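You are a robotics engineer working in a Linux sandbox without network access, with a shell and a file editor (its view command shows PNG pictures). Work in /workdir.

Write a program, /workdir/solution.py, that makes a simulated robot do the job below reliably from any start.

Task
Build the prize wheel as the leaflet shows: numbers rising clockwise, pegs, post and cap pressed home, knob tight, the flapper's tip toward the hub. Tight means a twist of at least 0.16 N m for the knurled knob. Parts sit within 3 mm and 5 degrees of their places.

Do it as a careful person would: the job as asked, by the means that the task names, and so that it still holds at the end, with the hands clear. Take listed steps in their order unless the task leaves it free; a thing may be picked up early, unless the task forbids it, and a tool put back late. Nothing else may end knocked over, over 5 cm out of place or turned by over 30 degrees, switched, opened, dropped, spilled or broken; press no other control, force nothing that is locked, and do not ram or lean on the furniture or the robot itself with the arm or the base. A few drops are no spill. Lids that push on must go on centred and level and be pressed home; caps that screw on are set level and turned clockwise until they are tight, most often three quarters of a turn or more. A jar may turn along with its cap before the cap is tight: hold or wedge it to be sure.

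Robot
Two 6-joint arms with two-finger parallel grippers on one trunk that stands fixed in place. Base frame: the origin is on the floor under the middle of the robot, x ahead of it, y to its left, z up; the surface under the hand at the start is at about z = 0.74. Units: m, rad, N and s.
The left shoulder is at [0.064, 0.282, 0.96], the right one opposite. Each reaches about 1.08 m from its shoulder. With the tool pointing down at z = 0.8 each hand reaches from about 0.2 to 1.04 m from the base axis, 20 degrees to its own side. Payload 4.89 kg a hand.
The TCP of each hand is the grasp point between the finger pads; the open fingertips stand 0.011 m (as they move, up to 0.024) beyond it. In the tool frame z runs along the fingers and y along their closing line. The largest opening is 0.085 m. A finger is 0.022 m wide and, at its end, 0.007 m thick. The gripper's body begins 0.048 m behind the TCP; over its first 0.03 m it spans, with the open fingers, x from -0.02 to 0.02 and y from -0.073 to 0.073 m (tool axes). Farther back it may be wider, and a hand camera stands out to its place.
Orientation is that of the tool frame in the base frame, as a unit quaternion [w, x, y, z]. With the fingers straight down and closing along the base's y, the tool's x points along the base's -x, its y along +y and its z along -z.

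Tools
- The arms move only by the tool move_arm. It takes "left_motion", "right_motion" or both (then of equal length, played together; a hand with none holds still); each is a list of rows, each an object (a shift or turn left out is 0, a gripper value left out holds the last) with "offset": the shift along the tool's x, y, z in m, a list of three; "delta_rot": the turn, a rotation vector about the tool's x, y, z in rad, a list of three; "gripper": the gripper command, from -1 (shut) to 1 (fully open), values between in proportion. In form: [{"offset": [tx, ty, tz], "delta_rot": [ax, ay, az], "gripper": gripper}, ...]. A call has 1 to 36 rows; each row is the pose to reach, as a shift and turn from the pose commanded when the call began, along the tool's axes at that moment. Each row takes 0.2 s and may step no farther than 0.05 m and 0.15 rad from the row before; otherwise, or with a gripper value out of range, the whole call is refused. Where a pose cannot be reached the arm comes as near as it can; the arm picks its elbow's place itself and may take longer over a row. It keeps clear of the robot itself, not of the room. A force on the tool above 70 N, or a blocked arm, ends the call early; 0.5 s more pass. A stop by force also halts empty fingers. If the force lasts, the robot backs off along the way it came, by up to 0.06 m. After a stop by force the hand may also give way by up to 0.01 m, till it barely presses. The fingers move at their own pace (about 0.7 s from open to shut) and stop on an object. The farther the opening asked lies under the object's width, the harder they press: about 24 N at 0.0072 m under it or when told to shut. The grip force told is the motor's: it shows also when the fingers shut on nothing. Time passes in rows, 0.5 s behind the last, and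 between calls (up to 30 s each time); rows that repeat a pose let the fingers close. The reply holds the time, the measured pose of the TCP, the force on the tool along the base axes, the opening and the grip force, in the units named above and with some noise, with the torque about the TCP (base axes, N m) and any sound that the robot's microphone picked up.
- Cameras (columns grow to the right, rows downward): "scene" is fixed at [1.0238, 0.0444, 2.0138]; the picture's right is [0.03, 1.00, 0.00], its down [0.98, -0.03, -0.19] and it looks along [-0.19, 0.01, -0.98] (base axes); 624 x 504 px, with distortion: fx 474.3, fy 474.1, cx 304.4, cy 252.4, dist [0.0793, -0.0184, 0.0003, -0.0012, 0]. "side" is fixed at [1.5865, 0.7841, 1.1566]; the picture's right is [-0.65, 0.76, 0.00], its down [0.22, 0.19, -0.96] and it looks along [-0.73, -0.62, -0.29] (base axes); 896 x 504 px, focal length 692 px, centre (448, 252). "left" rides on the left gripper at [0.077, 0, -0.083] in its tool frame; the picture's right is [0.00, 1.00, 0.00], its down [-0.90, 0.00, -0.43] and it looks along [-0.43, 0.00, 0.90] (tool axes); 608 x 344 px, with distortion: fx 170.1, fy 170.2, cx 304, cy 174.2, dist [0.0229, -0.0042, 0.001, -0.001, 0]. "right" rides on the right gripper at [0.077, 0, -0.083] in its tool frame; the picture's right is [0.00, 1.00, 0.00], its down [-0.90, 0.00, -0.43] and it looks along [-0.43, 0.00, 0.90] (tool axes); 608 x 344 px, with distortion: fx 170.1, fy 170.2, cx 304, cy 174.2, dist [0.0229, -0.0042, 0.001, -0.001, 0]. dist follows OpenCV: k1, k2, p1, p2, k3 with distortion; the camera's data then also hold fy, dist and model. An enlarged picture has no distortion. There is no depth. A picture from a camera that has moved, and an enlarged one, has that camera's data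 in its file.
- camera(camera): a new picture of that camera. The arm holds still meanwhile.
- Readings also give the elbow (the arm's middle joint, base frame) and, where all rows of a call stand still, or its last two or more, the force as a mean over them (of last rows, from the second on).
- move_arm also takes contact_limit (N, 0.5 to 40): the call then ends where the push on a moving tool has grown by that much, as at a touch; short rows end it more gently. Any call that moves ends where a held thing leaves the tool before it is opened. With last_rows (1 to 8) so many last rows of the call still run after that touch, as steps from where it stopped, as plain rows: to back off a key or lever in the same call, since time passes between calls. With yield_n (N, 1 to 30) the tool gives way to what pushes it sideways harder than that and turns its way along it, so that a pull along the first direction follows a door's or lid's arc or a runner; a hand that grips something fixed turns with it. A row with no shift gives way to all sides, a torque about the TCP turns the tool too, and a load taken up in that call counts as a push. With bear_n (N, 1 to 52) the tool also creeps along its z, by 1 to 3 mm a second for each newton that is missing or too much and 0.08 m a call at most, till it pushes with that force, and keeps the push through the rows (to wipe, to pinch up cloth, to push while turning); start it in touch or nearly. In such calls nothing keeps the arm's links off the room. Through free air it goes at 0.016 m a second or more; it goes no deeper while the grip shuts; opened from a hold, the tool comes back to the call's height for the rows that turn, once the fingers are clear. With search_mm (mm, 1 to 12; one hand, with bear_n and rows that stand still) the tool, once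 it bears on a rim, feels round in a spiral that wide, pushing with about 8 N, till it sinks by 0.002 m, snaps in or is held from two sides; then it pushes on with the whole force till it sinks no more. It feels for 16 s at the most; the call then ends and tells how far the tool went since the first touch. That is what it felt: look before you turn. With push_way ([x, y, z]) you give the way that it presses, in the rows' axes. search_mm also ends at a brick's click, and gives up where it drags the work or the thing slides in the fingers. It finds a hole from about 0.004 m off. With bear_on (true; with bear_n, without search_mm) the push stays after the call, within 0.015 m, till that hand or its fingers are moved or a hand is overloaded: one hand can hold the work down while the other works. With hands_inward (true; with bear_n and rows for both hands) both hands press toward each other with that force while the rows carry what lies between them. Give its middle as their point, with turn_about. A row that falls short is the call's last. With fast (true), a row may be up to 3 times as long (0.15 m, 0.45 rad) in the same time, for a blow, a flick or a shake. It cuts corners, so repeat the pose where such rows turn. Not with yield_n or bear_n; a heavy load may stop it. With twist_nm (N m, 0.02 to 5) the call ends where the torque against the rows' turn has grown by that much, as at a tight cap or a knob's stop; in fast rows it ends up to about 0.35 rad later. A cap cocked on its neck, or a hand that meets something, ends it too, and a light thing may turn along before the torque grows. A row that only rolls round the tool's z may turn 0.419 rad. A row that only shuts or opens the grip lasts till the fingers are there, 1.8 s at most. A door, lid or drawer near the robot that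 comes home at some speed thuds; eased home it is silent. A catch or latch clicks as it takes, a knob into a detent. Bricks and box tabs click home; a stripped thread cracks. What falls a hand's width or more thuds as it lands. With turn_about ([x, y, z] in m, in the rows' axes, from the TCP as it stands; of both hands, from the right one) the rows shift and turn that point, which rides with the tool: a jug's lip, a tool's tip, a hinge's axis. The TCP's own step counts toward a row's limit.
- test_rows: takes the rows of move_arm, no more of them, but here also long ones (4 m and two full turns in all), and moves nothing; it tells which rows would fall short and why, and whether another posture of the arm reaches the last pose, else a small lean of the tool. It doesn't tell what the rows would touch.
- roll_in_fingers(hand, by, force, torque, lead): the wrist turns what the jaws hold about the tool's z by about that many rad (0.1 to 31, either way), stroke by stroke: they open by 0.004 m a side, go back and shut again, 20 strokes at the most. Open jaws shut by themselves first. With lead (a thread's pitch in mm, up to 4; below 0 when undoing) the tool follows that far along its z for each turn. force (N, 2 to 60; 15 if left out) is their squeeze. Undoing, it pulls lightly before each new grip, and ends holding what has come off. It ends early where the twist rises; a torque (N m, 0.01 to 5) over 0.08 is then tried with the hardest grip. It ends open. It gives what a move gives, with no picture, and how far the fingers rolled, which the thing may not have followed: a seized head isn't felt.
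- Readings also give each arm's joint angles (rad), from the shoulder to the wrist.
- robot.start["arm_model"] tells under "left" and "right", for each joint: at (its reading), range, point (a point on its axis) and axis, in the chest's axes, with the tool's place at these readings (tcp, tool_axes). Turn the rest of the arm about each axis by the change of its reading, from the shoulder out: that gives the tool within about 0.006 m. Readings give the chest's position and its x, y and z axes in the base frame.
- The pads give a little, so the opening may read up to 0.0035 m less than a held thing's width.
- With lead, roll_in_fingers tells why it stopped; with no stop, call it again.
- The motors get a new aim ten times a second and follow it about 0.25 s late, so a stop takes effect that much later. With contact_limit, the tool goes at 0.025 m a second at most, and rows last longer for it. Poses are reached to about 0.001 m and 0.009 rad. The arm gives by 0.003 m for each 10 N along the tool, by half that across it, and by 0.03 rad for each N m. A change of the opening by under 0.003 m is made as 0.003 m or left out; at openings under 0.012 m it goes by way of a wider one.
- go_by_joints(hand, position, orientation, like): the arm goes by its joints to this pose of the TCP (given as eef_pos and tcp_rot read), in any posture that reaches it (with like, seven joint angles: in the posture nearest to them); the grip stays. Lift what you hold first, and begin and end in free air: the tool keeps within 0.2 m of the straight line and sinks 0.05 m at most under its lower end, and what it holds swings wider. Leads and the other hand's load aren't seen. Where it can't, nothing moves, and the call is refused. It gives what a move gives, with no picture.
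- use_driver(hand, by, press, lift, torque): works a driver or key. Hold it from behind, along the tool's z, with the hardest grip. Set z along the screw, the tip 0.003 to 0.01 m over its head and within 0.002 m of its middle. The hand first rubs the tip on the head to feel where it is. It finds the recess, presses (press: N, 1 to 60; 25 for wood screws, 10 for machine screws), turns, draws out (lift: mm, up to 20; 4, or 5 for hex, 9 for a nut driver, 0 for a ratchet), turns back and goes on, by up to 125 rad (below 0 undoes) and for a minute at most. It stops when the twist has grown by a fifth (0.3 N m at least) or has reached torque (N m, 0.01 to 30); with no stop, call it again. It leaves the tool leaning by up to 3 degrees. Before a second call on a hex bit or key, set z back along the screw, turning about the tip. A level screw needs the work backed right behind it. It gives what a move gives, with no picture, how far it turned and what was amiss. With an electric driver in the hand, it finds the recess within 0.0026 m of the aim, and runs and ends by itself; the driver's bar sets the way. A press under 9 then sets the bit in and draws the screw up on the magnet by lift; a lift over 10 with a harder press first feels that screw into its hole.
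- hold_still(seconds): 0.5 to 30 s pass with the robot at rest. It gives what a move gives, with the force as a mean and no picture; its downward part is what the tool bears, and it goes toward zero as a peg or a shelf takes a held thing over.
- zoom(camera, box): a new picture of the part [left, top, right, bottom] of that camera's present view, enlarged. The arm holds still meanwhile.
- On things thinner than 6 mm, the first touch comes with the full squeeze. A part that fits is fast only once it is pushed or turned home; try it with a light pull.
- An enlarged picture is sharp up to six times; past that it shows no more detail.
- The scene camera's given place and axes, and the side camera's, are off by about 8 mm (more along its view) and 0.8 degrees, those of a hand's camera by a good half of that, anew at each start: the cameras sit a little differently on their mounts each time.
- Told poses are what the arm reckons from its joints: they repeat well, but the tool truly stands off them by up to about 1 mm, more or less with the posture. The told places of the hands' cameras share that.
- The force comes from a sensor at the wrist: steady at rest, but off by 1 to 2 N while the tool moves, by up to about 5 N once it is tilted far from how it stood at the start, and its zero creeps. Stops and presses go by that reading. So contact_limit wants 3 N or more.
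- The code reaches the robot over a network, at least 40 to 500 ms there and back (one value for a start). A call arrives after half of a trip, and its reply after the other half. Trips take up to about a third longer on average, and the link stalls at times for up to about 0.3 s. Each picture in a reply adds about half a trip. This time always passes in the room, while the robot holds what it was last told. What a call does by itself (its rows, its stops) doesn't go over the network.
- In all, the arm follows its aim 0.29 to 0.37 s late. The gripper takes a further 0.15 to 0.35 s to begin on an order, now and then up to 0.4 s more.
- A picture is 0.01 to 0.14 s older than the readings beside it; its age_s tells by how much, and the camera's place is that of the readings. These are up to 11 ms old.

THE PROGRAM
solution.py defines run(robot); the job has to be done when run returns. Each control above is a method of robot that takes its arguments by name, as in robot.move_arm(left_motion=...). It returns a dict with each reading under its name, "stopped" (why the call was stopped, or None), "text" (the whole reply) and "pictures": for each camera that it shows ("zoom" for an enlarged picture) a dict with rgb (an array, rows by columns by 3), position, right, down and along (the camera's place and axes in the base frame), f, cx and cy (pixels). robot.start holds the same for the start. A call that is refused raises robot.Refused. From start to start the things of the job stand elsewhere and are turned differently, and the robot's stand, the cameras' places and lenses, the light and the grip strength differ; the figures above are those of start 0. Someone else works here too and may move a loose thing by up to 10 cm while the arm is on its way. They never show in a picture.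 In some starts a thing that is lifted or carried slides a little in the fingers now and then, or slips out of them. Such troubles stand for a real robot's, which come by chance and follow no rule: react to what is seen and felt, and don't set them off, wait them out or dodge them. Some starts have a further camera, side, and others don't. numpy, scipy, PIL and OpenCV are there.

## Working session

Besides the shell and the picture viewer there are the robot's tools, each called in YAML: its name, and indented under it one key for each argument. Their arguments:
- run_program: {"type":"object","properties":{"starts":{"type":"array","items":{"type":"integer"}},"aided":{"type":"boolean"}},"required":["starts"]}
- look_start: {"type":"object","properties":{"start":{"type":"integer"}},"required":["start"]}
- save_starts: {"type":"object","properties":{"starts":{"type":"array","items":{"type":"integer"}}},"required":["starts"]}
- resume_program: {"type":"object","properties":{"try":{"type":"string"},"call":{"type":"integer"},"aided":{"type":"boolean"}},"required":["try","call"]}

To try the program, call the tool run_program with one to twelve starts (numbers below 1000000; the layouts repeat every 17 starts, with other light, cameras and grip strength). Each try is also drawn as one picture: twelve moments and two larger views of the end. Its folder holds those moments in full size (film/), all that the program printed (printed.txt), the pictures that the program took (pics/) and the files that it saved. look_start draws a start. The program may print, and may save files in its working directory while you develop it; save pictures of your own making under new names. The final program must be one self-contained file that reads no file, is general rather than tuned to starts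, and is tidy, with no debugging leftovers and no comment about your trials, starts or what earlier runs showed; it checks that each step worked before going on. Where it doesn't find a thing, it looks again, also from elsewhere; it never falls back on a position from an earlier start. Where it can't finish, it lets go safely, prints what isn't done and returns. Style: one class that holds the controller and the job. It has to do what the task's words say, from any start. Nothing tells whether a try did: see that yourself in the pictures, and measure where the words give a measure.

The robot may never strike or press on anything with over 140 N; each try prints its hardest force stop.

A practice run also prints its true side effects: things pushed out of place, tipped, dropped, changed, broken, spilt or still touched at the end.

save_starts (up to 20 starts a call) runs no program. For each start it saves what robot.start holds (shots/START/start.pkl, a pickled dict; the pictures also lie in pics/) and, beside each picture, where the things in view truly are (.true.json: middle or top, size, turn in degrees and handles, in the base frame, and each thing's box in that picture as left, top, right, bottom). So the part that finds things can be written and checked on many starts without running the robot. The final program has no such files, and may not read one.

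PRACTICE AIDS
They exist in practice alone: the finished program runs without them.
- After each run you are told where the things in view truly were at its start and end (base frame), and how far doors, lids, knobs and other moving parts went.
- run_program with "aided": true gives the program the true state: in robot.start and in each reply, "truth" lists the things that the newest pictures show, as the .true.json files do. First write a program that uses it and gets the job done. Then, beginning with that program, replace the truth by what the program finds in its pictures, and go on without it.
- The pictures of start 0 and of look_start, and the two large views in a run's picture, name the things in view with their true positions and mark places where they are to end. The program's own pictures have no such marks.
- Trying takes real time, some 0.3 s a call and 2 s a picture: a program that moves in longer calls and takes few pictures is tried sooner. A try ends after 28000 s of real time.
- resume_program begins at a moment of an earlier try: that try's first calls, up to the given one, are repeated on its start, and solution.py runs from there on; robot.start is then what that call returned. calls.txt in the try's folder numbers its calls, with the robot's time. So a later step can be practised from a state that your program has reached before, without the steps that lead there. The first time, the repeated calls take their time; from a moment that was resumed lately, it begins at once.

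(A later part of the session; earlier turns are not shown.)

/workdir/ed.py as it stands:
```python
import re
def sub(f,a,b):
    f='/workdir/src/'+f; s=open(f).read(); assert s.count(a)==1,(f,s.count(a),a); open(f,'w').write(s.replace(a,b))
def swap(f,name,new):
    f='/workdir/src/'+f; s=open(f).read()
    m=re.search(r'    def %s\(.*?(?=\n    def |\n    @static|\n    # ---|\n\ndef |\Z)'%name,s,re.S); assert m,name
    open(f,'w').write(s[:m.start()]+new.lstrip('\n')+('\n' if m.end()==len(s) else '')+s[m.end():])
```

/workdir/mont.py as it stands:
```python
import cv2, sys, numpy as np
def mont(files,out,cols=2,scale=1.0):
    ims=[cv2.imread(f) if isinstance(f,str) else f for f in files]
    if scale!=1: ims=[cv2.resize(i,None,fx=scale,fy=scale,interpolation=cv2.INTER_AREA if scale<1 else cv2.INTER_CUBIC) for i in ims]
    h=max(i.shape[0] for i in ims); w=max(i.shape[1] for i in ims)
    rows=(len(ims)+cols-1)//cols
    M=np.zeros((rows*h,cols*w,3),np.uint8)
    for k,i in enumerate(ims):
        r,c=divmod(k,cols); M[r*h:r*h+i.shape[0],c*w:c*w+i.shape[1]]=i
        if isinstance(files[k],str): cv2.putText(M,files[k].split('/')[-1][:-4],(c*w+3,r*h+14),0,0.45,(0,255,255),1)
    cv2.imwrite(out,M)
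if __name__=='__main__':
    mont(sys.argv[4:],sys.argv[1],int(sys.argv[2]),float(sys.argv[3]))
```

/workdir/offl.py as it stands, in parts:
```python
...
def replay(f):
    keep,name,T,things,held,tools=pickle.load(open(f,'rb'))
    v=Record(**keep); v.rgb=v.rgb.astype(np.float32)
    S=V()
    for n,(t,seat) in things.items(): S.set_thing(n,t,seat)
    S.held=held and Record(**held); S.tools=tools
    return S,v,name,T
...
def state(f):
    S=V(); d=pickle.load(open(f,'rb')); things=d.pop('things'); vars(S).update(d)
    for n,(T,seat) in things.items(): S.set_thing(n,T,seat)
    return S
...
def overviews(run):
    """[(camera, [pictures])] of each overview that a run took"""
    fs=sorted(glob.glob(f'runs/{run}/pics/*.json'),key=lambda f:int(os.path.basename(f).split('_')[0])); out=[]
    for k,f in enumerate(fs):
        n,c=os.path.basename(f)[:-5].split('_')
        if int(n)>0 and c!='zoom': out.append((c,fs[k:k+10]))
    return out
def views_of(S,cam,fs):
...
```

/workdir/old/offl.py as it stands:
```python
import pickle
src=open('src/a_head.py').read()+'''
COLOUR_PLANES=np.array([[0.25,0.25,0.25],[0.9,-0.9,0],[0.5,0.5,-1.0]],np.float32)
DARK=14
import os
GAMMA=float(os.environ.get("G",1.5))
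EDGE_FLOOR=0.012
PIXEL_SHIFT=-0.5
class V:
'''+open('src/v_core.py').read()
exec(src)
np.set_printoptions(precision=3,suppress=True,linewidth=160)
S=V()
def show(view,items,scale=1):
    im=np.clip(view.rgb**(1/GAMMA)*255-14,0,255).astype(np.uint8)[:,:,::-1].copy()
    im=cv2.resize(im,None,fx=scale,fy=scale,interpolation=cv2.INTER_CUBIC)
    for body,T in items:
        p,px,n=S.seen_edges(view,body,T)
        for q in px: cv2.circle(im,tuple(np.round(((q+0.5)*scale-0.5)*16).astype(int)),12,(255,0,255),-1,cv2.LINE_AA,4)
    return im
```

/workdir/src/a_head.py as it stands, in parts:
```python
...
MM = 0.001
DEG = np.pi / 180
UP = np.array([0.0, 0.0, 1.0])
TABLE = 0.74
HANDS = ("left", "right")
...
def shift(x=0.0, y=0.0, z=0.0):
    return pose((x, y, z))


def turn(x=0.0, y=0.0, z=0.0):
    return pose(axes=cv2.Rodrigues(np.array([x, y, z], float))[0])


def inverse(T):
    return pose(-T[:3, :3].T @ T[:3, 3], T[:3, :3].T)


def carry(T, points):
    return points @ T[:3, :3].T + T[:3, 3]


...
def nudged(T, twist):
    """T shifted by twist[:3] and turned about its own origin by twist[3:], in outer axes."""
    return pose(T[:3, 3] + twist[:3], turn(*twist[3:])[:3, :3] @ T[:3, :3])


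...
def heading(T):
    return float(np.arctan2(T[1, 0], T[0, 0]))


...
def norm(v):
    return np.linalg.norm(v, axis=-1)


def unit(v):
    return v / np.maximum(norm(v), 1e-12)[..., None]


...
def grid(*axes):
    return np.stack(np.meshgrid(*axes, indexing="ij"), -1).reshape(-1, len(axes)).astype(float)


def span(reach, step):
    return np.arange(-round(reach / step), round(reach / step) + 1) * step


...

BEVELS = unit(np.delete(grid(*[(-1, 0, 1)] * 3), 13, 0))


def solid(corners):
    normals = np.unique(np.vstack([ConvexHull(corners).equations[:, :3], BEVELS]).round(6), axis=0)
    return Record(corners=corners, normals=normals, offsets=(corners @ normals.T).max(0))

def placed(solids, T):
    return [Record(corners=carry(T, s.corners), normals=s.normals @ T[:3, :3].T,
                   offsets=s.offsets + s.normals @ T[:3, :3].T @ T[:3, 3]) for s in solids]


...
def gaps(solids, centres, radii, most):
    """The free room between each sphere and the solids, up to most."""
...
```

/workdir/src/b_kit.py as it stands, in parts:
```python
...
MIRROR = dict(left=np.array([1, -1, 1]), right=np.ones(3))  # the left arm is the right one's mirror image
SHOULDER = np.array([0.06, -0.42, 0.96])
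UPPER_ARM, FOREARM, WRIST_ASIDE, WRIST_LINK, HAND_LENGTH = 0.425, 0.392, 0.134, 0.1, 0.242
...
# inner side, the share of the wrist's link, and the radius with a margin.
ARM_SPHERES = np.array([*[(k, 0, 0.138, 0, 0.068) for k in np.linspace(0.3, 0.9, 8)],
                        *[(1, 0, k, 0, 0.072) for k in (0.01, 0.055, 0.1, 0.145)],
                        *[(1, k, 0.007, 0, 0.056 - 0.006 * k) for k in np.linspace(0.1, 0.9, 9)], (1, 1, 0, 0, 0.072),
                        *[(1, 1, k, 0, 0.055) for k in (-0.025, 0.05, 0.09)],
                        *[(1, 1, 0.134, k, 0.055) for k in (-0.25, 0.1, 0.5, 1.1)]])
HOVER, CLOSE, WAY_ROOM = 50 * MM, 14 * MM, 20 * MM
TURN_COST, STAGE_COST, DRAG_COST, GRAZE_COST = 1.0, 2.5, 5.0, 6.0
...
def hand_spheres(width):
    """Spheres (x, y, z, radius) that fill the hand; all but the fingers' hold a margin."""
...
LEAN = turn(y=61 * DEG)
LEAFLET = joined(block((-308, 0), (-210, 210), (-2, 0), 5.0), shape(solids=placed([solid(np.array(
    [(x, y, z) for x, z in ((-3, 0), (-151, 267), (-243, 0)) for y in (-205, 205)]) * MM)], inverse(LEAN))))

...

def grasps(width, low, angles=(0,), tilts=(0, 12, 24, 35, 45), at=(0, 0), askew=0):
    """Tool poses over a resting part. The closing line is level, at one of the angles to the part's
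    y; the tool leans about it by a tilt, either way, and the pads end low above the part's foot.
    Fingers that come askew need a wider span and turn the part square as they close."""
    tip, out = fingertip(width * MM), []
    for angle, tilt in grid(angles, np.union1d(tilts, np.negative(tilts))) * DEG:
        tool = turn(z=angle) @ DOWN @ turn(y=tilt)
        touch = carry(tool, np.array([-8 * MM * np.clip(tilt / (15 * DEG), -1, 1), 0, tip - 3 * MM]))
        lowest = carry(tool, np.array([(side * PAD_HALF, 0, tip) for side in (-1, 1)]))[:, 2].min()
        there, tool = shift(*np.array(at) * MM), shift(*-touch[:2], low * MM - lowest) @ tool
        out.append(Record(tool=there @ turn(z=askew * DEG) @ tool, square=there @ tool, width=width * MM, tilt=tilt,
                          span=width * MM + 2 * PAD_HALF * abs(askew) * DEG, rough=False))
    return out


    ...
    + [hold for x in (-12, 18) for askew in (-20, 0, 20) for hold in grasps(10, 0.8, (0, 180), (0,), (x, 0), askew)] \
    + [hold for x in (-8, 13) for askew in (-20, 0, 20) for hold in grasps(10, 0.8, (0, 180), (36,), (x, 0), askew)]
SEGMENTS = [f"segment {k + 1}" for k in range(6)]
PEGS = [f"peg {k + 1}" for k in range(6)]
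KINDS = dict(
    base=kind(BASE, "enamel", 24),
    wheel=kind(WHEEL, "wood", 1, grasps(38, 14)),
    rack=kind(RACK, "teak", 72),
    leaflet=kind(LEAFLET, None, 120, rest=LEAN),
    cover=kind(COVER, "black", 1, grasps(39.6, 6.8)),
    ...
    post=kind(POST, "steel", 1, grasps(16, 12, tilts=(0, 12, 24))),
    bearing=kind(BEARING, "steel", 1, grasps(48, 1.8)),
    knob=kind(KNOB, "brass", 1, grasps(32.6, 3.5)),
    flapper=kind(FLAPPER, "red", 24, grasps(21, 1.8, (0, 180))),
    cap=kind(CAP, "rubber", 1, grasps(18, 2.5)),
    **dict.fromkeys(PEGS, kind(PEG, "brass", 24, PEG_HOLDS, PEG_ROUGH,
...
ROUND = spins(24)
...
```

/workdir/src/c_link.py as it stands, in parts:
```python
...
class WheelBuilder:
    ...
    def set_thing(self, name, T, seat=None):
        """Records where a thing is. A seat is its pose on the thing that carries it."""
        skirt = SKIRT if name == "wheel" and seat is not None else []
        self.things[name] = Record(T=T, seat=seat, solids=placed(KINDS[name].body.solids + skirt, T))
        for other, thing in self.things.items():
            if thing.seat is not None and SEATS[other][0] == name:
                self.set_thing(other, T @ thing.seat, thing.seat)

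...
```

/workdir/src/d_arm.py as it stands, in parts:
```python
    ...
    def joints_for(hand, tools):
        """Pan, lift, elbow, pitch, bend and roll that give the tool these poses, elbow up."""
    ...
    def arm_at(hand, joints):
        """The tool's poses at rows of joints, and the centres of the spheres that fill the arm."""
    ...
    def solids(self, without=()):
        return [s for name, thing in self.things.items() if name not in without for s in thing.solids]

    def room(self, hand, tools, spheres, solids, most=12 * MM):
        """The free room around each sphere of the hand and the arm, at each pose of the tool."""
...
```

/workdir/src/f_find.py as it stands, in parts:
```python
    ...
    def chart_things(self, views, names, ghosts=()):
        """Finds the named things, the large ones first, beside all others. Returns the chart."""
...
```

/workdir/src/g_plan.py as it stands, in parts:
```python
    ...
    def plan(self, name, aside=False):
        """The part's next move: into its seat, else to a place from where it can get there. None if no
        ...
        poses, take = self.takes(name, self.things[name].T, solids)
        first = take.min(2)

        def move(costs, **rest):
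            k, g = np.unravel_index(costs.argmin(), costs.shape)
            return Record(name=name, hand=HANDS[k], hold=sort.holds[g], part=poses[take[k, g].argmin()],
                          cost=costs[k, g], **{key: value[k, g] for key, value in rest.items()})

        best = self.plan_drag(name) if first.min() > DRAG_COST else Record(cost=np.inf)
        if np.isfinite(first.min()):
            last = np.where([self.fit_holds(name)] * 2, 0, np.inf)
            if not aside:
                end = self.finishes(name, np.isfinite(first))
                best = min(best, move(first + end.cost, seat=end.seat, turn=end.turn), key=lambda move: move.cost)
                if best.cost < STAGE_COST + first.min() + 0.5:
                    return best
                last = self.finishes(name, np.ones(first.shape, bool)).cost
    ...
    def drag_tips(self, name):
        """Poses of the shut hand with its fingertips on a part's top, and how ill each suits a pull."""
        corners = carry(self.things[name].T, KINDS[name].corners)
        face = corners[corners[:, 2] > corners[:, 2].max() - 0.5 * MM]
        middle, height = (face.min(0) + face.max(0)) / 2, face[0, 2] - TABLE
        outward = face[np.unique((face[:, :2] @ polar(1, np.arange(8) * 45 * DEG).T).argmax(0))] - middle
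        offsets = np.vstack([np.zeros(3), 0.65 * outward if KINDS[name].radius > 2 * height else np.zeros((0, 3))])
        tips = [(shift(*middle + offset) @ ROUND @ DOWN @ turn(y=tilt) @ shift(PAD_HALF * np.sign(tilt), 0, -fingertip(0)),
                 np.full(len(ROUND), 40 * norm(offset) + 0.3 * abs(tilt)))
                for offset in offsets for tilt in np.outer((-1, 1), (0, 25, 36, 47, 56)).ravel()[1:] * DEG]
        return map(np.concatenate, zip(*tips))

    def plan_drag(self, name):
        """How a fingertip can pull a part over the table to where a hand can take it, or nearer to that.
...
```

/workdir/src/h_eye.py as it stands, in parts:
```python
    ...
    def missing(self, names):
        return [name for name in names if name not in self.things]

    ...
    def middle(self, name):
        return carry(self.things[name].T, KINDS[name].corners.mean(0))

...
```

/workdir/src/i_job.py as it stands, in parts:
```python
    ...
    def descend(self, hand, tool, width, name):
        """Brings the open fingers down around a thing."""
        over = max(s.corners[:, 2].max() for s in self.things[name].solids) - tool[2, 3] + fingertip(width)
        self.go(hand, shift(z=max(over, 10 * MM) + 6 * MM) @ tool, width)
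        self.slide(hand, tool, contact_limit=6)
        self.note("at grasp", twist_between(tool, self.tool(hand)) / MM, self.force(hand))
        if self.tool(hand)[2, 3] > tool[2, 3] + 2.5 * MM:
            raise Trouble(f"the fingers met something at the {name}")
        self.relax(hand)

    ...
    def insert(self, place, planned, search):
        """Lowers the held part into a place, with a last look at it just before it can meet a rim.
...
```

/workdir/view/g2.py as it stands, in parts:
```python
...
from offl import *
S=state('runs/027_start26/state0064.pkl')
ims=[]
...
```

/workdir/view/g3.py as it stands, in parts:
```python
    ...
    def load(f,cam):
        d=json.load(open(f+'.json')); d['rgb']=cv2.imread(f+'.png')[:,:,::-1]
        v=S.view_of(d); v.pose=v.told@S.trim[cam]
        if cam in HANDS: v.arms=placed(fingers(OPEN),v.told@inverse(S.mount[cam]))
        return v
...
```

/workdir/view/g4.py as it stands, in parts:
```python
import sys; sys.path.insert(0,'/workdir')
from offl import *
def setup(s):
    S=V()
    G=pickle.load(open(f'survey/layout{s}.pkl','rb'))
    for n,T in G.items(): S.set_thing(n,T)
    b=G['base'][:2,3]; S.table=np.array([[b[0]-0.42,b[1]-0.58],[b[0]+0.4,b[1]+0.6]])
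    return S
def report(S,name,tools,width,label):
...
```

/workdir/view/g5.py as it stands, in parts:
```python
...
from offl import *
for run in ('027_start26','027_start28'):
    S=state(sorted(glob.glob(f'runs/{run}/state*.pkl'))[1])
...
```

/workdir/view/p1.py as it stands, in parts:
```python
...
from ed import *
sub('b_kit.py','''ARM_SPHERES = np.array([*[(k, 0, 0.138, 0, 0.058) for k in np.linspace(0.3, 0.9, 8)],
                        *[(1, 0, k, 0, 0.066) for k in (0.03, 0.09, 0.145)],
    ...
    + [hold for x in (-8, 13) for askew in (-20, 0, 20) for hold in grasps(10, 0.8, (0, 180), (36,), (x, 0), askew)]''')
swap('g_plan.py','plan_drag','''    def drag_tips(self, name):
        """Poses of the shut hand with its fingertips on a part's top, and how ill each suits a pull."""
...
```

```bash
cd /workdir; cat > view/p2.py <<'E'
import sys; sys.path.insert(0,'/workdir')
from ed import *
sub('b_kit.py','''at=(0, 0), askew=0):
    """Tool poses over a resting part. The closing line is level, at one of the angles to the part's
    y; the tool leans about it by a tilt, either way, and the pads end low above the part's foot.
    Fingers that come askew need a wider span and turn the part square as they close."""''',
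'''at=(0, 0), askew=0, pad=-8):
    """Tool poses over a resting part. The closing line is level, at one of the angles to the part's
    y; the tool leans about it by a tilt, either way, and the pads end low above the part's foot.
    Leaning pads touch it that far from their middle. Fingers that come askew need a wider span and
    turn the part square as they close."""''')
sub('b_kit.py','np.array([-8 * MM * np.clip(tilt','np.array([pad * MM * np.clip(tilt')
sub('b_kit.py','''for x in (-8, 13) for askew in (-20, 0, 20) for hold in grasps(10, 0.8, (0, 180), (36,), (x, 0), askew)]''',
'''for x in (-12, -8, 16) for askew in (-15, 0, 15) for hold in grasps(10, 0.8, (0, 180), (38,), (x, 0), askew)]
FAR = dict(low=0.8, tilts=(38, 48), pad=2)''')
sub('b_kit.py','grasps(48, 1.8))','grasps(48, 1.8), grasps(48, **FAR))')
sub('b_kit.py','grasps(32.6, 3.5))','grasps(32.6, 3.5), grasps(32.6, **{**FAR, "pad": 6}))')
sub('b_kit.py','grasps(18, 2.5))','grasps(18, 2.5), grasps(18, **{**FAR, "pad": 6}))')
sub('g_plan.py','''        best = self.plan_drag(name) if first.min() > DRAG_COST else Record(cost=np.inf)''',
'''        best = self.plan_drag(name) if first.min() > DRAG_COST and name not in ("post", "cap") else Record(cost=np.inf)''')
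E
python3 view/p2.py; python3 view/g4.py | grep take
```

```text
take left out of range
take right 221 margin 0.7 hand 36 34.8 arm 10 -2.3 [ 0.089  1.275  0.787 -0.614  1.303  2.782] [ 1.007 -0.137  0.766]
take right 218 margin 0.7 hand 41 12.8 arm 10 -2.3 [ 0.089  1.275  0.787 -0.614  1.303 -0.359] [ 1.007 -0.137  0.766]
take right 230 margin -3.5 hand 41 12.9 arm 10 -6.5 [ 0.092  1.285  0.764 -0.615  1.304 -0.357] [ 1.01  -0.134  0.766]
take left 238 margin -1.8 hand 83 0.8 arm 11 -4.8 [ 0.328  1.586  0.246 -0.829  1.431 -0.127] [ 0.998 -0.076  0.764]
take right 278 margin -3.1 hand 78 31.9 arm 13 -6.1 [ 0.141  1.293  0.751 -0.626  1.334  2.828] [ 1.    -0.094  0.766]
take right 242 margin -3.1 hand 41 7.8 arm 13 -6.1 [ 0.141  1.293  0.751 -0.626  1.334 -0.314] [ 1.    -0.094  0.766]
take right 241 margin -6.1 hand 83 7.1 arm 13 -9.1 [ 0.191  1.294  0.757 -0.662  1.523 -0.062] [ 0.998 -0.09   0.766]
```

```bash
cd /workdir; cat > view/g6.py <<'E'
import sys,re; sys.path.insert(0,'/workdir')
from offl import *
LP={'027_start26':[(611.4,-120.8,0.02),(614.7,-120.0,.40),(617,-119.6,.78),(618.4,-119.4,.92),(619.3,-119.4,1.12),(620.2,-119.3,1.32),(620.9,-119.4,1.49),(621.5,-119.3,1.62),(622,-119.3,1.75),(622.7,-119.3,1.9)],
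'027_start28':[(626.7,-119,2.32),(623.6,-118.5,1.6),(627.5,-117.3,.1),(632.4,-109.2,-.47),(635.7,-105.5,-.67),(637.3,-104.2,-.87),(638.9,-105,-1.1),(638.9,-105,-1.1)]}
for run,name in (('027_start26','peg 1'),('027_start28','knob')):
    L=open(f'runs/{run}/printed.txt').read().splitlines(); i=0
    for k,l in enumerate(L):
        m=re.search(r'locate %s .* (v\d+)'%name,l)
        if not m or i>=len(LP[run])-1: continue
        g=[x for x in L[k:k+6] if 'at grasp' in x]
        if not g: continue
        tw=np.array(re.search(r'grasp \[(.*?)\]',g[0]).group(1).split(),float)*MM
        S,v,n,T=replay(glob.glob(f'runs/{run}/{m.group(1)}_*.pkl')[0])
        tool=shift(*(T-S.things[name].T)[:3,3])@shift(z=-HOVER-KINDS[name].rest[2,3])@S.tools['right']
        tool=nudged(tool,tw); c=S.arm_at('right',S.joints_for('right',tool[None]))[1][0]
        out=[]
        for x,y,h in LP[run][i:i+2]:
            r=gaps(placed(LEAFLET.solids,shift(x*MM,y*MM,TABLE)@turn(z=h*DEG)@LEAN),c,ARM_SPHERES[:,4],0.2)*1000
            out.append('%d %.1f'%(r.argmin(),r.min()))
        print(run,i,tw*1000,out,c[r.argmin()]); i+=1
E
python3 view/g6.py
```

```text
027_start26 0 [ 0.29  0.09  7.65 -0.89 -3.77  1.2 ] ['11 -5.1', '9 -5.2'] [ 0.461 -0.328  1.081]
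027_start26 1 [ 0.39  0.64  6.75 -1.5  -5.82 -1.6 ] ['9 -5.9', '9 -5.9'] [ 0.461 -0.328  1.08 ]
027_start26 2 [ 0.41 -0.3   5.74 -4.05 -1.86  1.49] ['9 -7.3', '9 -6.4'] [ 0.462 -0.329  1.079]
027_start26 3 [ 0.04 -0.19  5.35 -4.66 -3.91 -1.82] ['9 -5.2', '9 -4.4'] [ 0.461 -0.328  1.08 ]
027_start26 4 [ 0.83  0.12  5.34  1.04 -5.2  -2.47] ['9 -6.5', '9 -5.7'] [ 0.462 -0.328  1.078]
027_start26 5 [ 0.43 -0.02  4.55  3.28 -6.54 -2.83] ['9 -5.0', '9 -4.3'] [ 0.462 -0.328  1.078]
027_start26 6 [ 0.77  0.55  4.86  1.67 -9.63  3.58] ['9 -4.5', '9 -4.0'] [ 0.462 -0.328  1.078]
027_start26 7 [ 0.    0.24  4.05  4.64 -8.91 -2.67] ['9 -3.2', '9 -2.7'] [ 0.461 -0.328  1.079]
027_start26 8 [  1.32   0.27   4.86  -0.86 -10.26   4.48] ['9 -4.5', '9 -3.9'] [ 0.462 -0.328  1.077]
027_start28 0 [ 0.89  0.3   7.48 -1.2  -9.76 -1.92] ['12 -7.4', '8 -8.9'] [ 0.465 -0.355  1.073]
027_start28 1 [ 1.53 -0.57  8.35 -7.32 -2.96  3.01] ['8 -9.7', '8 -9.1'] [ 0.465 -0.355  1.072]
027_start28 2 [ 0.99 -1.84  5.33 -2.67 -5.54 -6.31] ['8 -10.3', '9 -8.7'] [ 0.459 -0.311  1.07 ]
027_start28 3 [ 0.65 -1.02  4.07  4.17 -3.71 -7.66] ['9 -8.3', '9 -8.3'] [ 0.459 -0.311  1.071]
027_start28 4 [ 0.53 -0.48  3.38 -0.42  1.59 -0.4 ] ['9 -7.9', '9 -7.9'] [ 0.459 -0.311  1.071]
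027_start28 5 [ 0.89 -0.87  3.24  4.47 -3.62 -3.35] ['9 -9.4', '9 -9.4'] [ 0.46  -0.311  1.07 ]
027_start28 6 [ 0.08 -0.38  1.37  7.57 -0.88 -1.67] ['9 -10.4', '9 -10.4'] [ 0.46  -0.311  1.069]
```

```bash
cd /workdir; cat > view/p3.py <<'E'
import sys; sys.path.insert(0,'/workdir')
from ed import *
sub('b_kit.py','''(k, 0, 0.138, 0, 0.068)''','''(k, 0, 0.138, 0, 0.065)''')
sub('b_kit.py','''(1, 0, k, 0, 0.072)''','''(1, 0, k, 0, 0.069)''')
sub('b_kit.py','''0.056 - 0.006 * k''','''0.053 - 0.003 * k''')
sub('b_kit.py','''FAR = dict(low=0.8, tilts=(38, 48), pad=2)\n''','')
sub('b_kit.py','grasps(48, **FAR)','grasps(48, 0.8, tilts=(38, 48), pad=4)')
sub('b_kit.py','grasps(32.6, **{**FAR, "pad": 6})','grasps(32.6, 0.8, tilts=(38, 48), pad=9)')
sub('b_kit.py','grasps(18, **{**FAR, "pad": 6})','grasps(18, 0.8, tilts=(38, 48), pad=9)')
E
python3 view/p3.py; python3 view/g4.py | grep take
(python3 t_plan.py 0 1 2 3 4 5 6 7 8 > view/o1.txt &  python3 t_plan.py 9 10 11 12 13 14 15 16 > view/o2.txt; wait); cat view/o1.txt view/o2.txt
cat > view/g7.py <<'E'
import sys; sys.path.insert(0,'/workdir')
from offl import *
S=state('runs/027_start26/state0064.pkl'); S.doubt=0
S.set_thing('leaflet',shift(0.6114,-0.1208,TABLE)@LEAN)
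t=time.time(); m=S.plan('bearing'); print(m and vars(m),time.time()-t)
from g4 import report
report(S,'bearing',list(S.drag_tips('bearing'))[0],0,'drag')
E
python3 view/g7.py
```

```text
take left out of range
take right 221 margin 3.7 hand 36 34.8 arm 10 0.7 [ 0.089  1.275  0.787 -0.614  1.303  2.782] [ 1.007 -0.137  0.766]
take right 218 margin 3.7 hand 41 12.8 arm 10 0.7 [ 0.089  1.275  0.787 -0.614  1.303 -0.359] [ 1.007 -0.137  0.766]
take right 230 margin -0.5 hand 41 12.9 arm 10 -3.5 [ 0.092  1.285  0.764 -0.615  1.304 -0.357] [ 1.01  -0.134  0.766]
take left 238 margin -1.2 hand 83 -0.4 arm 11 -1.7 [ 0.327  1.568  0.284 -0.829  1.431 -0.127] [ 0.996 -0.075  0.764]
take right 278 margin -0.5 hand 78 30.5 arm 13 -3.5 [ 0.14   1.286  0.767 -0.625  1.334  2.827] [ 0.998 -0.095  0.766]
take right 242 margin -0.5 hand 41 7.5 arm 13 -3.5 [ 0.14   1.286  0.767 -0.625  1.334 -0.315] [ 0.998 -0.095  0.766]
take right 243 margin -3.3 hand 41 12.8 arm 9 -6.3 [ 0.095  1.313  0.687 -0.539  1.164 -0.584] [ 1.001 -0.099  0.766]
0 9s EARLY peg2:L+0/2.5>(0.64,0.27) EARLY peg3:R+0/2.5>(0.56,0.17) peg5:R+0/2.8>(0.54,0.26) peg1:L+0/3.8>(0.62,0.46)
1 12s peg1:R+0/2.6>(0.59,0.23) peg4:L+0/2.7>(0.40,-0.05) peg5:L+0/2.7>(0.31,-0.10) peg6:R+0/2.8>(0.29,0.12)
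2 15s EARLY peg4:R+0/2.5>(0.61,-0.55) peg6:R+25/1.9 peg2:L+0/2.6>(0.61,0.30) peg5:R+0/2.7>(0.61,0.15) peg3:L+0/3.8>(0.61,0.15) peg1:R+20/2.7>(0.59,-0.59)
3 11s peg2:L-15~/3.9>(0.57,0.36) peg3:L+15~/3.9>(0.53,0.22)
4 12s EARLY peg5:L+35/2.8>(0.61,0.24) peg4:R+0/2.8>(0.55,-0.46) peg3:R+0/3.7>(0.63,0.11) peg2:R+35/3.0>(0.60,-0.58)
5 9s EARLY peg2:R+0/2.6>(0.58,-0.29) EARLY peg4:R+0/2.5>(0.70,-0.32) EARLY peg6:L-20/2.6>(0.62,-0.19) peg1:R+0/2.9>(0.56,0.24) peg5:R-15/3.8>(0.60,0.29)
6 6s seg5:L-12/1.5T60 seg6:LDRAG(-0.14,-0.02)/6.1 peg4:L+0/3.8>(0.59,0.19) peg1:R+20/2.8>(0.59,-0.62)
7 3s EARLY peg3:R-40/3.2>(0.73,-0.41) EARLY peg6:R+0/2.5>(0.67,0.08) seg2:LDRAG(-0.14,-0.02)/6.1 seg6:LDRAG(-0.14,0.03)/6.3 peg6:L+25/2.2T90
8 3s seg6:L-24/1.7T90 peg1:L+25/2.5T-60 peg5:R-45/3.4>(0.66,-0.46)
9 7s EARLY peg3:R-38~/11.4>(0.72,-0.47) seg4:L-35/1.9T-120 seg5:L-24/1.6T-30 peg5:R+45/1.8T-30 peg1:R+0/2.8>(0.56,-0.46) peg4:R+15~/4.8>(0.56,0.18)
10 13s seg2:R+24/1.9 peg6:L+25/1.5 peg5:L+0/2.7>(0.63,0.42) peg1:R+0/2.8>(0.67,-0.36) peg2:L-40/3.1>(0.68,0.22) peg4:R+15~/4.8>(0.63,0.19)
11 10s seg3:LDRAG(-0.08,0.05)/5.9 seg3:L+0/1.6T150 seg5:L-12/1.6T150 peg3:R+0/2.8>(0.58,-0.63) peg4:R+0/3.8>(0.64,0.21) peg2:R-20/3.0>(0.58,-0.64) NONE-knob(1.01,-0.09) flar:LDRAG(-0.03,0.03)/5.4
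12 9s EARLY peg6:R+0/2.5>(0.54,0.08) peg4:R+25/1.6 peg2:L+0/2.8>(0.64,0.20) peg1:R-20/3.9>(0.54,0.14)
13 6s EARLY peg5:R+0/2.5>(0.56,0.09) EARLY peg6:R+0/2.5>(0.54,0.15) peg1:L+35/1.6T60
14 6s EARLY peg5:R-35/2.7>(0.67,-0.32) seg6:L-24/1.7T-30 peg2:R+20/2.9>(0.59,0.09) peg1:R+25/3.2T-120
15 7s seg5:LDRAG(-0.13,0.04)/6.2 seg6:LDRAG(-0.14,-0.03)/6.7 peg3:R+35/1.9T60 peg5:L+0/2.6>(0.60,0.27)
16 9s EARLY seg6:R-12/2.8>(0.62,0.06) EARLY peg2:L+0/2.5>(0.66,0.28) EARLY peg6:R+0/2.5>(0.66,-0.61) peg5:R+25/1.9T60 peg1:R+0/2.7>(0.56,0.09)
None 0.016555309295654297
drag left out of range
drag right 1262 margin -38.4 hand 33 35.4 arm 9 -41.4 [ 0.162  1.387  0.631 -0.787  1.309  2.889] [ 1.023 -0.063  0.774]
drag right 1130 margin -38.4 hand 41 -0.0 arm 9 -41.4 [ 0.162  1.387  0.631 -0.787  1.309 -0.252] [ 1.023 -0.063  0.774]
drag right 1129 margin -40.1 hand 83 -0.0 arm 9 -43.1 [ 0.219  1.392  0.627 -0.82   1.539 -0.029] [ 1.022 -0.061  0.774]
```

```bash
cd /workdir; grep -H "Setback\|DROP" runs/*/printed.txt | grep -v "027_start26" | sed 's#runs/##; s#/printed.txt##' | cut -c1-120 | uniq -c | head -70; python3 - <<'E'
from offl import *
for s in range(17):
    G=pickle.load(open(f'survey/layout{s}.pkl','rb')); p=G['bearing'][:2,3]
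    print(s,p,'%.2f'%min(norm(p-(SHOULDER*MIRROR[h])[:2]) for h in HANDS),G['base'][:2,3], end=' | ' if s%2==0 else '\n')
E
```

```text
      1 015_start0:[369 587s] DROP peg 3 (466.3 456.9 89.7 h84.6 t81.7)
      1 018_start17:[158 249s] DROP segment 5 (918.6 318.9 104.9 h82.9 t0.1)
      1 018_start17:Setback: the segment 5 slipped out of the fingers.
      1 018_start17:[236 370s] DROP peg 3 (694.7 -139.4 151.2 h-159.5 t81.7)
      1 018_start17:Setback: the peg 3 slipped out of the fingers.
      1 018_start20:Setback: the bearing isn't where it was.
      1 019_start17:[172 279s] DROP segment 6 (902.9 281.7 49.4 h123.1 t0.2)
      1 019_start17:Setback: the segment 6 slipped out of the fingers.
      1 019_start17:[320 531s] DROP peg 1 (667.8 398.0 80.1 h-19.4 t72.6)
      1 019_start17:Setback: the peg 1 slipped out of the fingers.
      1 019_start17:Setback: the peg 5 doesn't go home.
      1 019_start17:Setback: the peg 6 doesn't go home.
      1 019_start17:[569 835s] DROP cover (675.1 -293.5 90.2 h7.2 t0.5)
      1 019_start17:Setback: the cover slipped out of the fingers.
     10 019_start17:Setback: the knob doesn't go home.
      1 019_start18:Setback: the wheel isn't where it was.
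      1 019_start18:[174 202s] DROP segment 1 (608.2 -355.1 61.4 h-97.7 t0.0)
      1 019_start18:Setback: the segment 1 slipped out of the fingers.
      1 019_start18:[304 358s] DROP segment 6 (492.8 -19.7 108.8 h17.1 t0.4)
      1 019_start18:Setback: the segment 6 slipped out of the fingers.
      1 019_start18:Setback: the knob isn't in its seat.
      3 019_start18:Setback: the knob doesn't go home.
      1 019_start18:Setback: the knob isn't in its seat.
      2 019_start18:Setback: the knob doesn't go home.
      1 019_start18:Setback: the knob isn't in its seat.
      2 019_start18:Setback: the knob doesn't go home.
      1 019_start19:Setback: the fingers missed the peg 2.
      1 019_start19:Setback: the peg 5 has slid too far in the fingers.
      1 019_start19:[254 421s] DROP peg 3 (666.7 -479.8 143.3 h-75.4 t76.7)
      1 019_start19:Setback: the peg 3 slipped out of the fingers.
      2 019_start19:Setback: the peg 2 doesn't go home.
      3 019_start19:Setback: the peg 3 doesn't go home.
      1 019_start19:Setback: move_arm was refused: row 1 steps farther than a row can; nothing moved.
      9 019_start19:Setback: the knob doesn't go home.
      1 019_start20:Setback: the peg 4 isn't where it was.
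      1 019_start20:Setback: the peg 5 doesn't go home.
     10 019_start20:Setback: the knob doesn't go home.
      1 020_start21:Setback: the peg 3 isn't where it was.
      3 020_start21:Setback: the cap doesn't go home.
      2 020_start23:Setback: the bearing isn't where it was.
      1 020_start23:Setback: the peg 2 isn't in its seat.
      1 020_start23:Setback: the post isn't in its seat.
      1 020_start24:[178 285s] DROP peg 4 (658.7 -316.8 54.5 h43.3 t90.0)
      1 020_start24:Setback: the peg 4 slipped out of the fingers.
     10 020_start24:Setback: no hand can get at the peg 4.
      3 023_start21:Setback: the cap doesn't go home.
      1 027_start27:[157 263s] DROP segment 5 (580.8 396.7 49.8 h93.3 t0.0)
      1 027_start27:Setback: the segment 5 slipped out of the fingers.
      1 027_start27:[272 363s] DROP peg 3 (878.9 -177.1 53.4 h113.4 t90.0)
      1 027_start27:Setback: the peg 3 slipped out of the fingers.
      1 027_start27:Setback: the fingers missed the peg 4.
      1 027_start27:Setback: the peg 2 doesn't go home.
      1 027_start28:Setback: the fingers missed the bearing.
      1 027_start28:Setback: the fingers met something at the knob.
      1 027_start28:Setback: the right hand fell short.
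      1 027_start28:Setback: the fingers met something at the knob.
      1 027_start28:Setback: the right hand fell short.
      4 027_start28:Setback: the fingers met something at the knob.
0 [0.986 0.153] 0.96 [ 0.739 -0.04 ] | 1 [ 0.416 -0.331] 0.37 [ 0.61 -0.01]
2 [0.976 0.155] 0.95 [ 0.79  -0.139] | 3 [0.604 0.273] 0.56 [ 0.692 -0.04 ]
4 [0.838 0.268] 0.79 [ 0.79  -0.141] | 5 [0.849 0.264] 0.80 [ 0.739 -0.039]
6 [0.654 0.112] 0.67 [ 0.79  -0.138] | 7 [0.666 0.153] 0.66 [ 0.79  -0.091]
8 [0.884 0.177] 0.86 [ 0.74  -0.141] | 9 [ 0.99  -0.019] 1.01 [ 0.84 -0.14]
10 [0.742 0.257] 0.70 [ 0.79  -0.041] | 11 [0.922 0.221] 0.88 [ 0.841 -0.138]
12 [1.028 0.039] 1.04 [ 0.74 -0.09] | 13 [0.9  0.07] 0.91 [ 0.74 -0.04]
14 [0.873 0.122] 0.87 [ 0.79 -0.09] | 15 [0.595 0.078] 0.63 [ 0.74  -0.189]
16 [0.572 0.082] 0.61 [ 0.74  -0.141] | 
```

```bash
cd /workdir; cat > view/g8.py <<'E'
import sys,re; sys.path.insert(0,'/workdir')
from offl import *
from g4 import setup
def exact(S,hand,tool,L):
    """distances of upper arm, elbow and forearm axes from the leaflet's top edge"""
    j=S.joints_for(hand,tool); s1,c1=np.sin(j[0]),np.cos(j[0]); out=np.array([c1,s1,0]); aside=np.array([-s1,c1,0])
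    up=UPPER_ARM*(np.sin(j[1])*out+np.cos(j[1])*UP); sl=j[1]+j[2]; fo=FOREARM*(np.sin(sl)*out+np.cos(sl)*UP)
    k=np.linspace(0,1,200)[:,None]
    edge=carry(L,np.c_[np.full(421,-308),np.arange(-210,211),np.zeros(421)]*MM)
    res=[]
    for P in (SHOULDER+k*up+0.138*aside, SHOULDER+up+(0.027+0.12*k)*aside, SHOULDER+up+k*fo+0.007*aside):
        D=norm((P*MIRROR[hand])[:,None]-edge); i=D.min(1).argmin(); res.append('%.1f@%.2f'%(D.min()*1000,i/199))
    return res
LP={'027_start26':[(611.4,-120.8,0.02),(614.7,-120.0,.40),(617,-119.6,.78),(618.4,-119.4,.92),(619.3,-119.4,1.12),(620.2,-119.3,1.32),(620.9,-119.4,1.49),(621.5,-119.3,1.62),(622,-119.3,1.75),(622.7,-119.3,1.9)],
'027_start28':[(626.7,-119,2.32),(623.6,-118.5,1.6),(627.5,-117.3,.1),(632.4,-109.2,-.47),(635.7,-105.5,-.67),(637.3,-104.2,-.87),(638.9,-105,-1.1),(638.9,-105,-1.1)]}
for run,name in (('027_start26','peg 1'),('027_start28','knob')):
    L=open(f'runs/{run}/printed.txt').read().splitlines(); i=0
    for k,l in enumerate(L):
        m=re.search(r'locate %s .* (v\d+)'%name,l)
        if not m or i>=len(LP[run])-1: continue
        g=[x for x in L[k:k+6] if 'at grasp' in x]
        if not g: continue
        tw=np.array(re.search(r'grasp \[(.*?)\]',g[0]).group(1).split(),float)*MM
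        S,v,n,T=replay(glob.glob(f'runs/{run}/{m.group(1)}_*.pkl')[0])
        tool=shift(*(T-S.things[name].T)[:3,3])@shift(z=-HOVER-KINDS[name].rest[2,3])@S.tools['right']
        tool=nudged(tool,tw)
        print(run,i,[exact(S,'right',tool,shift(x*MM,y*MM,TABLE)@turn(z=h*DEG)@LEAN) for x,y,h in LP[run][i:i+2]]); i+=1
for s,name,L,picks in ((9,'peg 3',(611.4,-120.8,0.02),[('right',221)]),(11,'knob',(626.7,-119,2.32),[('right',278),('right',243),('left',238)])):
    S=setup(s); T=S.things[name].T; poses=T@ROUND if KINDS[name].turns==1 else T[None]
    print(T[:3,3],S.things['leaflet'].T[:3,3],heading(S.things['leaflet'].T@inverse(LEAN))/DEG)
    tools=np.vstack([poses@h.tool for h in KINDS[name].holds])
    for hand,k in picks: print(name,hand,exact(S,hand,tools[k],shift(L[0]*MM,L[1]*MM,TABLE)@turn(z=L[2]*DEG)@LEAN))
E
python3 view/g8.py
```

```text
027_start26 0 [['70.8@0.97', '71.3@0.21', '75.2@0.10'], ['72.0@0.98', '71.5@0.21', '72.9@0.11']]
027_start26 1 [['71.1@0.98', '70.6@0.21', '72.7@0.11'], ['72.0@0.99', '71.0@0.20', '70.7@0.12']]
027_start26 2 [['70.6@0.99', '69.7@0.21', '70.8@0.11'], ['71.0@0.99', '69.9@0.21', '69.8@0.12']]
027_start26 3 [['72.2@0.99', '71.0@0.20', '69.1@0.12'], ['72.6@0.99', '71.2@0.19', '68.1@0.12']]
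027_start26 4 [['70.5@0.99', '69.2@0.19', '67.3@0.12'], ['70.9@1.00', '69.5@0.19', '66.3@0.12']]
027_start26 5 [['71.6@1.00', '70.2@0.19', '66.2@0.12'], ['71.9@1.00', '70.4@0.18', '65.3@0.13']]
027_start26 6 [['71.7@1.00', '70.2@0.18', '65.2@0.13'], ['72.0@1.00', '70.5@0.18', '64.5@0.13']]
027_start26 7 [['72.8@1.00', '71.3@0.18', '65.1@0.13'], ['73.0@1.00', '71.6@0.18', '64.5@0.13']]
027_start26 8 [['71.2@1.00', '69.7@0.17', '63.4@0.13'], ['71.5@1.00', '70.0@0.17', '62.6@0.13']]
027_start28 0 [['71.8@1.00', '67.5@0.00', '47.3@0.14'], ['69.8@1.00', '65.8@0.03', '51.1@0.12']]
027_start28 1 [['69.1@1.00', '65.1@0.03', '51.1@0.12'], ['69.5@1.00', '64.8@0.07', '54.1@0.12']]
027_start28 2 [['67.9@1.00', '63.1@0.07', '52.8@0.12'], ['69.6@1.00', '64.3@0.15', '56.7@0.13']]
027_start28 3 [['70.0@1.00', '64.8@0.15', '57.3@0.13'], ['71.4@1.00', '65.9@0.19', '58.8@0.13']]
027_start28 4 [['71.7@1.00', '66.2@0.19', '59.2@0.13'], ['72.3@1.00', '66.6@0.20', '60.0@0.14']]
027_start28 5 [['70.8@1.00', '65.1@0.20', '59.3@0.13'], ['71.4@1.00', '65.4@0.20', '58.9@0.14']]
027_start28 6 [['70.5@1.00', '64.4@0.20', '58.1@0.13'], ['70.5@1.00', '64.4@0.20', '58.1@0.13']]
[ 1.007 -0.139  0.745] [ 0.609 -0.116  0.74 ] 1.8593871640386423
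peg 3 right ['74.1@0.97', '74.7@0.22', '79.6@0.10']
[ 1.015 -0.085  0.74 ] [ 0.629 -0.113  0.74 ] 3.7030677947118007
knob right ['79.2@1.00', '74.7@0.00', '53.2@0.14']
knob right ['64.5@1.00', '62.6@0.14', '58.1@0.11']
knob left ['97.6@1.00', '93.5@1.00', '190.6@0.14']
```

```bash
cd /workdir; cat > view/p4.py <<'E'
import sys; sys.path.insert(0,'/workdir')
from ed import *
sub('b_kit.py','''(k, 0, 0.138, 0, 0.065) for k in np.linspace(0.3, 0.9, 8)]''','''(k, 0, 0.138, 0, 0.074) for k in np.linspace(0.45, 1, 10)]''')
sub('b_kit.py','''(1, 0, k, 0, 0.069) for k in (0.01, 0.055, 0.1, 0.145)''','''(1, 0, k, 0, 0.066) for k in (0.03, 0.06)] + [(1, 0, 0.1, 0, 0.072)''')
sub('b_kit.py','''*[(1, 0, k, 0, 0.066) for k in (0.03, 0.06)] + [(1, 0, 0.1, 0, 0.072)],''','''(1, 0, 0.03, 0, 0.066), (1, 0, 0.065, 0, 0.068), (1, 0, 0.1, 0, 0.073),''')
sub('b_kit.py','''0.053 - 0.003 * k''','''0.05''')
sub('a_head.py','''BEVELS = unit(np.delete(grid(*[(-1, 0, 1)] * 3), 13, 0))


def solid(corners):
    normals = np.unique(np.vstack([ConvexHull(corners).equations[:, :3], BEVELS]).round(6), axis=0)
''','''def bevels(fineness):
    """Directions to all sides."""
    ways = grid(*[span(fineness, 1)] * 3)
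    return unit(ways[np.abs(ways).max(1) == fineness])


def solid(corners, fineness=1):
    """A convex solid as its bounding planes. Those that cut its edges tell the room around it better."""
    normals = np.unique(np.vstack([ConvexHull(corners).equations[:, :3], bevels(fineness)]).round(6), axis=0)
''')
sub('h_eye.py','BEVELS','bevels(1)')
sub('b_kit.py','''for y in (-205, 205)]) * MM)]''','''for y in (-208, 208)]) * MM, 3)]''')
sub('b_kit.py','''(-151, 267)''','''(-152, 269)''')
sub('g_plan.py','0.65 * outward','0.8 * outward')
E
python3 view/p4.py; python3 view/g4.py | grep take; grep -n -A4 "^ARM_SPH" src/b_kit.py
(python3 t_plan.py 0 1 2 3 4 5 6 7 8 > view/o1.txt &  python3 t_plan.py 9 10 11 12 13 14 15 16 > view/o2.txt; wait); cat view/o1.txt view/o2.txt
```

```text
take left out of range
take right 221 margin -0.3 hand 36 34.8 arm 12 -3.3 [ 0.089  1.275  0.787 -0.614  1.303  2.782] [ 1.007 -0.137  0.766]
take right 218 margin -0.3 hand 41 12.8 arm 12 -3.3 [ 0.089  1.275  0.787 -0.614  1.303 -0.359] [ 1.007 -0.137  0.766]
take right 230 margin -4.5 hand 41 12.9 arm 12 -7.5 [ 0.092  1.285  0.764 -0.615  1.304 -0.357] [ 1.01  -0.134  0.766]
take left 238 margin -1.2 hand 83 -0.4 arm 9 -3.2 [ 0.327  1.568  0.284 -0.829  1.431 -0.127] [ 0.996 -0.075  0.764]
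take right 278 margin 1.9 hand 78 30.5 arm 14 -1.1 [ 0.14   1.286  0.767 -0.625  1.334  2.827] [ 0.998 -0.095  0.766]
take right 242 margin 1.9 hand 41 7.5 arm 14 -1.1 [ 0.14   1.286  0.767 -0.625  1.334 -0.315] [ 0.998 -0.095  0.766]
take right 241 margin -1.1 hand 83 5.0 arm 14 -4.1 [ 0.191  1.287  0.773 -0.662  1.522 -0.062] [ 0.996 -0.09   0.766]
11:ARM_SPHERES = np.array([*[(k, 0, 0.138, 0, 0.074) for k in np.linspace(0.45, 1, 10)],
12-                        (1, 0, 0.03, 0, 0.066), (1, 0, 0.065, 0, 0.068), (1, 0, 0.1, 0, 0.073),
13-                        *[(1, k, 0.007, 0, 0.05) for k in np.linspace(0.1, 0.9, 9)], (1, 1, 0, 0, 0.072),
14-                        *[(1, 1, k, 0, 0.055) for k in (-0.025, 0.05, 0.09)],
15-                        *[(1, 1, 0.134, k, 0.055) for k in (-0.25, 0.1, 0.5, 1.1)]])
0 14s EARLY peg2:L+0/2.5>(0.64,0.27) EARLY peg3:R+0/2.5>(0.56,0.17) peg5:R+0/2.8>(0.54,0.26) peg1:L+0/3.8>(0.62,0.46)
1 16s peg1:R+0/2.6>(0.59,0.23) peg4:L+0/2.7>(0.40,-0.05) peg5:L+0/2.7>(0.31,-0.10) peg6:R+0/2.8>(0.29,0.12)
2 22s EARLY peg4:R+0/2.5>(0.61,-0.55) peg6:R+25/1.9 peg2:L+0/2.6>(0.61,0.30) peg5:R+0/2.7>(0.61,0.15) peg3:L+0/3.8>(0.61,0.15) peg1:R+20/2.7>(0.59,-0.59)
3 16s peg2:L-15~/3.9>(0.57,0.36) peg3:L+15~/4.6>(0.53,0.22)
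4 16s EARLY peg5:L+35/2.8>(0.61,0.24) peg4:R+0/2.8>(0.55,-0.46) peg3:R+0/3.7>(0.63,0.11) peg2:R+35/3.0>(0.60,-0.58)
5 11s EARLY peg2:R-15/2.6>(0.66,-0.26) EARLY peg4:R+0/2.5>(0.58,-0.28) EARLY peg6:L-20/2.6>(0.62,-0.21) peg1:R+0/2.9>(0.56,0.24) peg5:R-15/3.8>(0.60,0.29)
6 5s seg5:L-12/1.5T60 seg6:LDRAG(-0.14,-0.02)/6.1 peg4:L+0/3.8>(0.59,0.19) peg1:R+20/2.8>(0.59,-0.62)
7 3s EARLY peg3:L-38~/3.9>(0.65,0.19) EARLY peg6:R+0/2.5>(0.63,0.14) seg2:LDRAG(-0.14,-0.02)/6.1 seg6:LDRAG(-0.14,0.03)/6.3 peg5:L+35/1.6T60
8 3s seg6:L-24/1.7T90 peg1:L+25/2.5T-60 peg5:R-45/3.5>(0.66,-0.46)
9 10s seg4:L-35/1.9T-120 seg5:L-24/1.6T-30 peg1:R+0/3.0>(0.64,-0.02) peg4:R+15~/4.8>(0.52,0.23) NONE-peg 3(1.01,-0.14)
10 17s seg2:R+24/1.7 peg6:L+25/2.3 peg5:L+0/2.7>(0.63,0.42) peg1:R+0/2.8>(0.67,-0.36) peg2:L-40/3.1>(0.68,0.22) peg4:R+15~/4.8>(0.63,0.19)
11 17s EARLY knob:R-38~/12.4>(0.68,-0.64) seg3:LDRAG(-0.08,0.05)/5.9 seg3:L+0/1.6T150 seg5:L-12/1.6T150 peg3:R+0/2.8>(0.50,-0.59) peg4:R+0/3.8>(0.64,0.21) peg2:R-20/2.9>(0.56,-0.64) flar:LDRAG(-0.03,0.03)/5.4
12 11s EARLY peg1:R-15/2.6>(0.53,0.17) EARLY peg6:R+0/2.5>(0.54,0.08) peg4:R+25/2.7T60 peg2:L+0/2.7>(0.64,0.20)
13 8s EARLY peg5:R+0/2.5>(0.56,0.09) EARLY peg6:R+0/2.5>(0.54,0.15) peg1:L+35/1.6T60
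14 9s EARLY peg5:R-35/2.8>(0.67,-0.32) seg6:L-24/1.7T-30 peg2:R+20/2.9>(0.59,0.09) peg1:R+25/3.2T-120
15 9s seg3:L-45/1.9 seg5:LDRAG(-0.13,0.04)/6.2 seg6:LDRAG(-0.14,-0.03)/6.9 peg3:R+35/1.9T60 peg5:L+0/2.6>(0.60,0.27)
16 13s EARLY seg6:R-12/2.8>(0.62,0.06) EARLY peg2:L+0/2.5>(0.66,0.28) EARLY peg6:R+0/2.5>(0.66,-0.61) peg5:R+25/1.9T60 peg1:R+0/2.7>(0.56,0.09)
```

```bash
cd /workdir; cat > view/p5.py <<'E'
import sys; sys.path.insert(0,'/workdir')
from ed import *
sub('b_kit.py','''(1, 0, 0.03, 0, 0.066), (1, 0, 0.065, 0, 0.068), (1, 0, 0.1, 0, 0.073),''','''*[(1, 0, k, 0, 0.064 + 0.07 * k) for k in (0.03, 0.065, 0.1)],''')
sub('b_kit.py','''(-152, 269)''','''(-151, 268)''')
sub('b_kit.py','''(-12, -8, 16)''','''(-13, -8, 16)''')
E
python3 view/p5.py; python3 view/g4.py | grep take; cat > view/g9.py <<'E'
import sys; sys.path.insert(0,'/workdir')
from offl import *
for run,name in (('027_start26','peg 1'),('027_start28','knob'),('027_start25','knob'),('027_start27','knob')):
    S=state(sorted(glob.glob(f'runs/{run}/state*.pkl'))[1]); S.doubt=0
    cam,fs=overviews(run)[1]
    S.chart_things(views_of(S,cam,fs),[n for n in KINDS if n!='base'])
    L=S.things['leaflet'].T
    print(run,L[:3,3],heading(L@inverse(LEAN))/DEG,[n for n in S.notes if n[1]=='leaflet'][0][2:4],S.missing(KINDS))
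    if run[-1] in '68':
        if name=='peg 1': name=max(PEGS,key=lambda n:S.things[n].T[0,3])
        m=S.plan(name,aside=True); print(m and (m.cost,m.hold.tilt/DEG,m.hand))
        if m: print(S.room(m.hand,(m.part@m.hold.tool)[None],hand_spheres(0.01),S.solids([name]),0.03).min())
E
python3 view/g9.py
```

```text
take left out of range
take right 221 margin 0.8 hand 36 34.8 arm 9 -2.2 [ 0.088  1.272  0.792 -0.614  1.302  2.782] [ 1.006 -0.138  0.766]
take right 218 margin 0.8 hand 41 12.8 arm 9 -2.2 [ 0.088  1.272  0.792 -0.614  1.302 -0.36 ] [ 1.006 -0.138  0.766]
take right 230 margin -4.4 hand 41 12.9 arm 9 -7.4 [ 0.092  1.285  0.764 -0.615  1.304 -0.357] [ 1.01  -0.134  0.766]
take left 238 margin -1.2 hand 83 -0.4 arm 9 -3.2 [ 0.327  1.568  0.284 -0.829  1.431 -0.127] [ 0.996 -0.075  0.764]
take right 278 margin 1.9 hand 78 30.5 arm 14 -1.1 [ 0.14   1.286  0.767 -0.625  1.334  2.827] [ 0.998 -0.095  0.766]
take right 242 margin 1.9 hand 41 7.5 arm 14 -1.1 [ 0.14   1.286  0.767 -0.625  1.334 -0.315] [ 0.998 -0.095  0.766]
take right 241 margin -1.1 hand 83 5.0 arm 14 -4.1 [ 0.191  1.287  0.773 -0.662  1.522 -0.062] [ 0.996 -0.09   0.766]
027_start26 [ 0.611 -0.12   0.74 ] 0.06574820834886701 (1.0047619047619047, 1.77574223279953) []Traceback (most recent call last):
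  File "/workdir/view/g9.py", line 11, in <module>
    m=S.plan(name,aside=True); print(m and (m.cost,m.hold.tilt/DEG,m.hand))
                                                   ^^^^^^
AttributeError: 'types.SimpleNamespace' object has no attribute 'hold'
```

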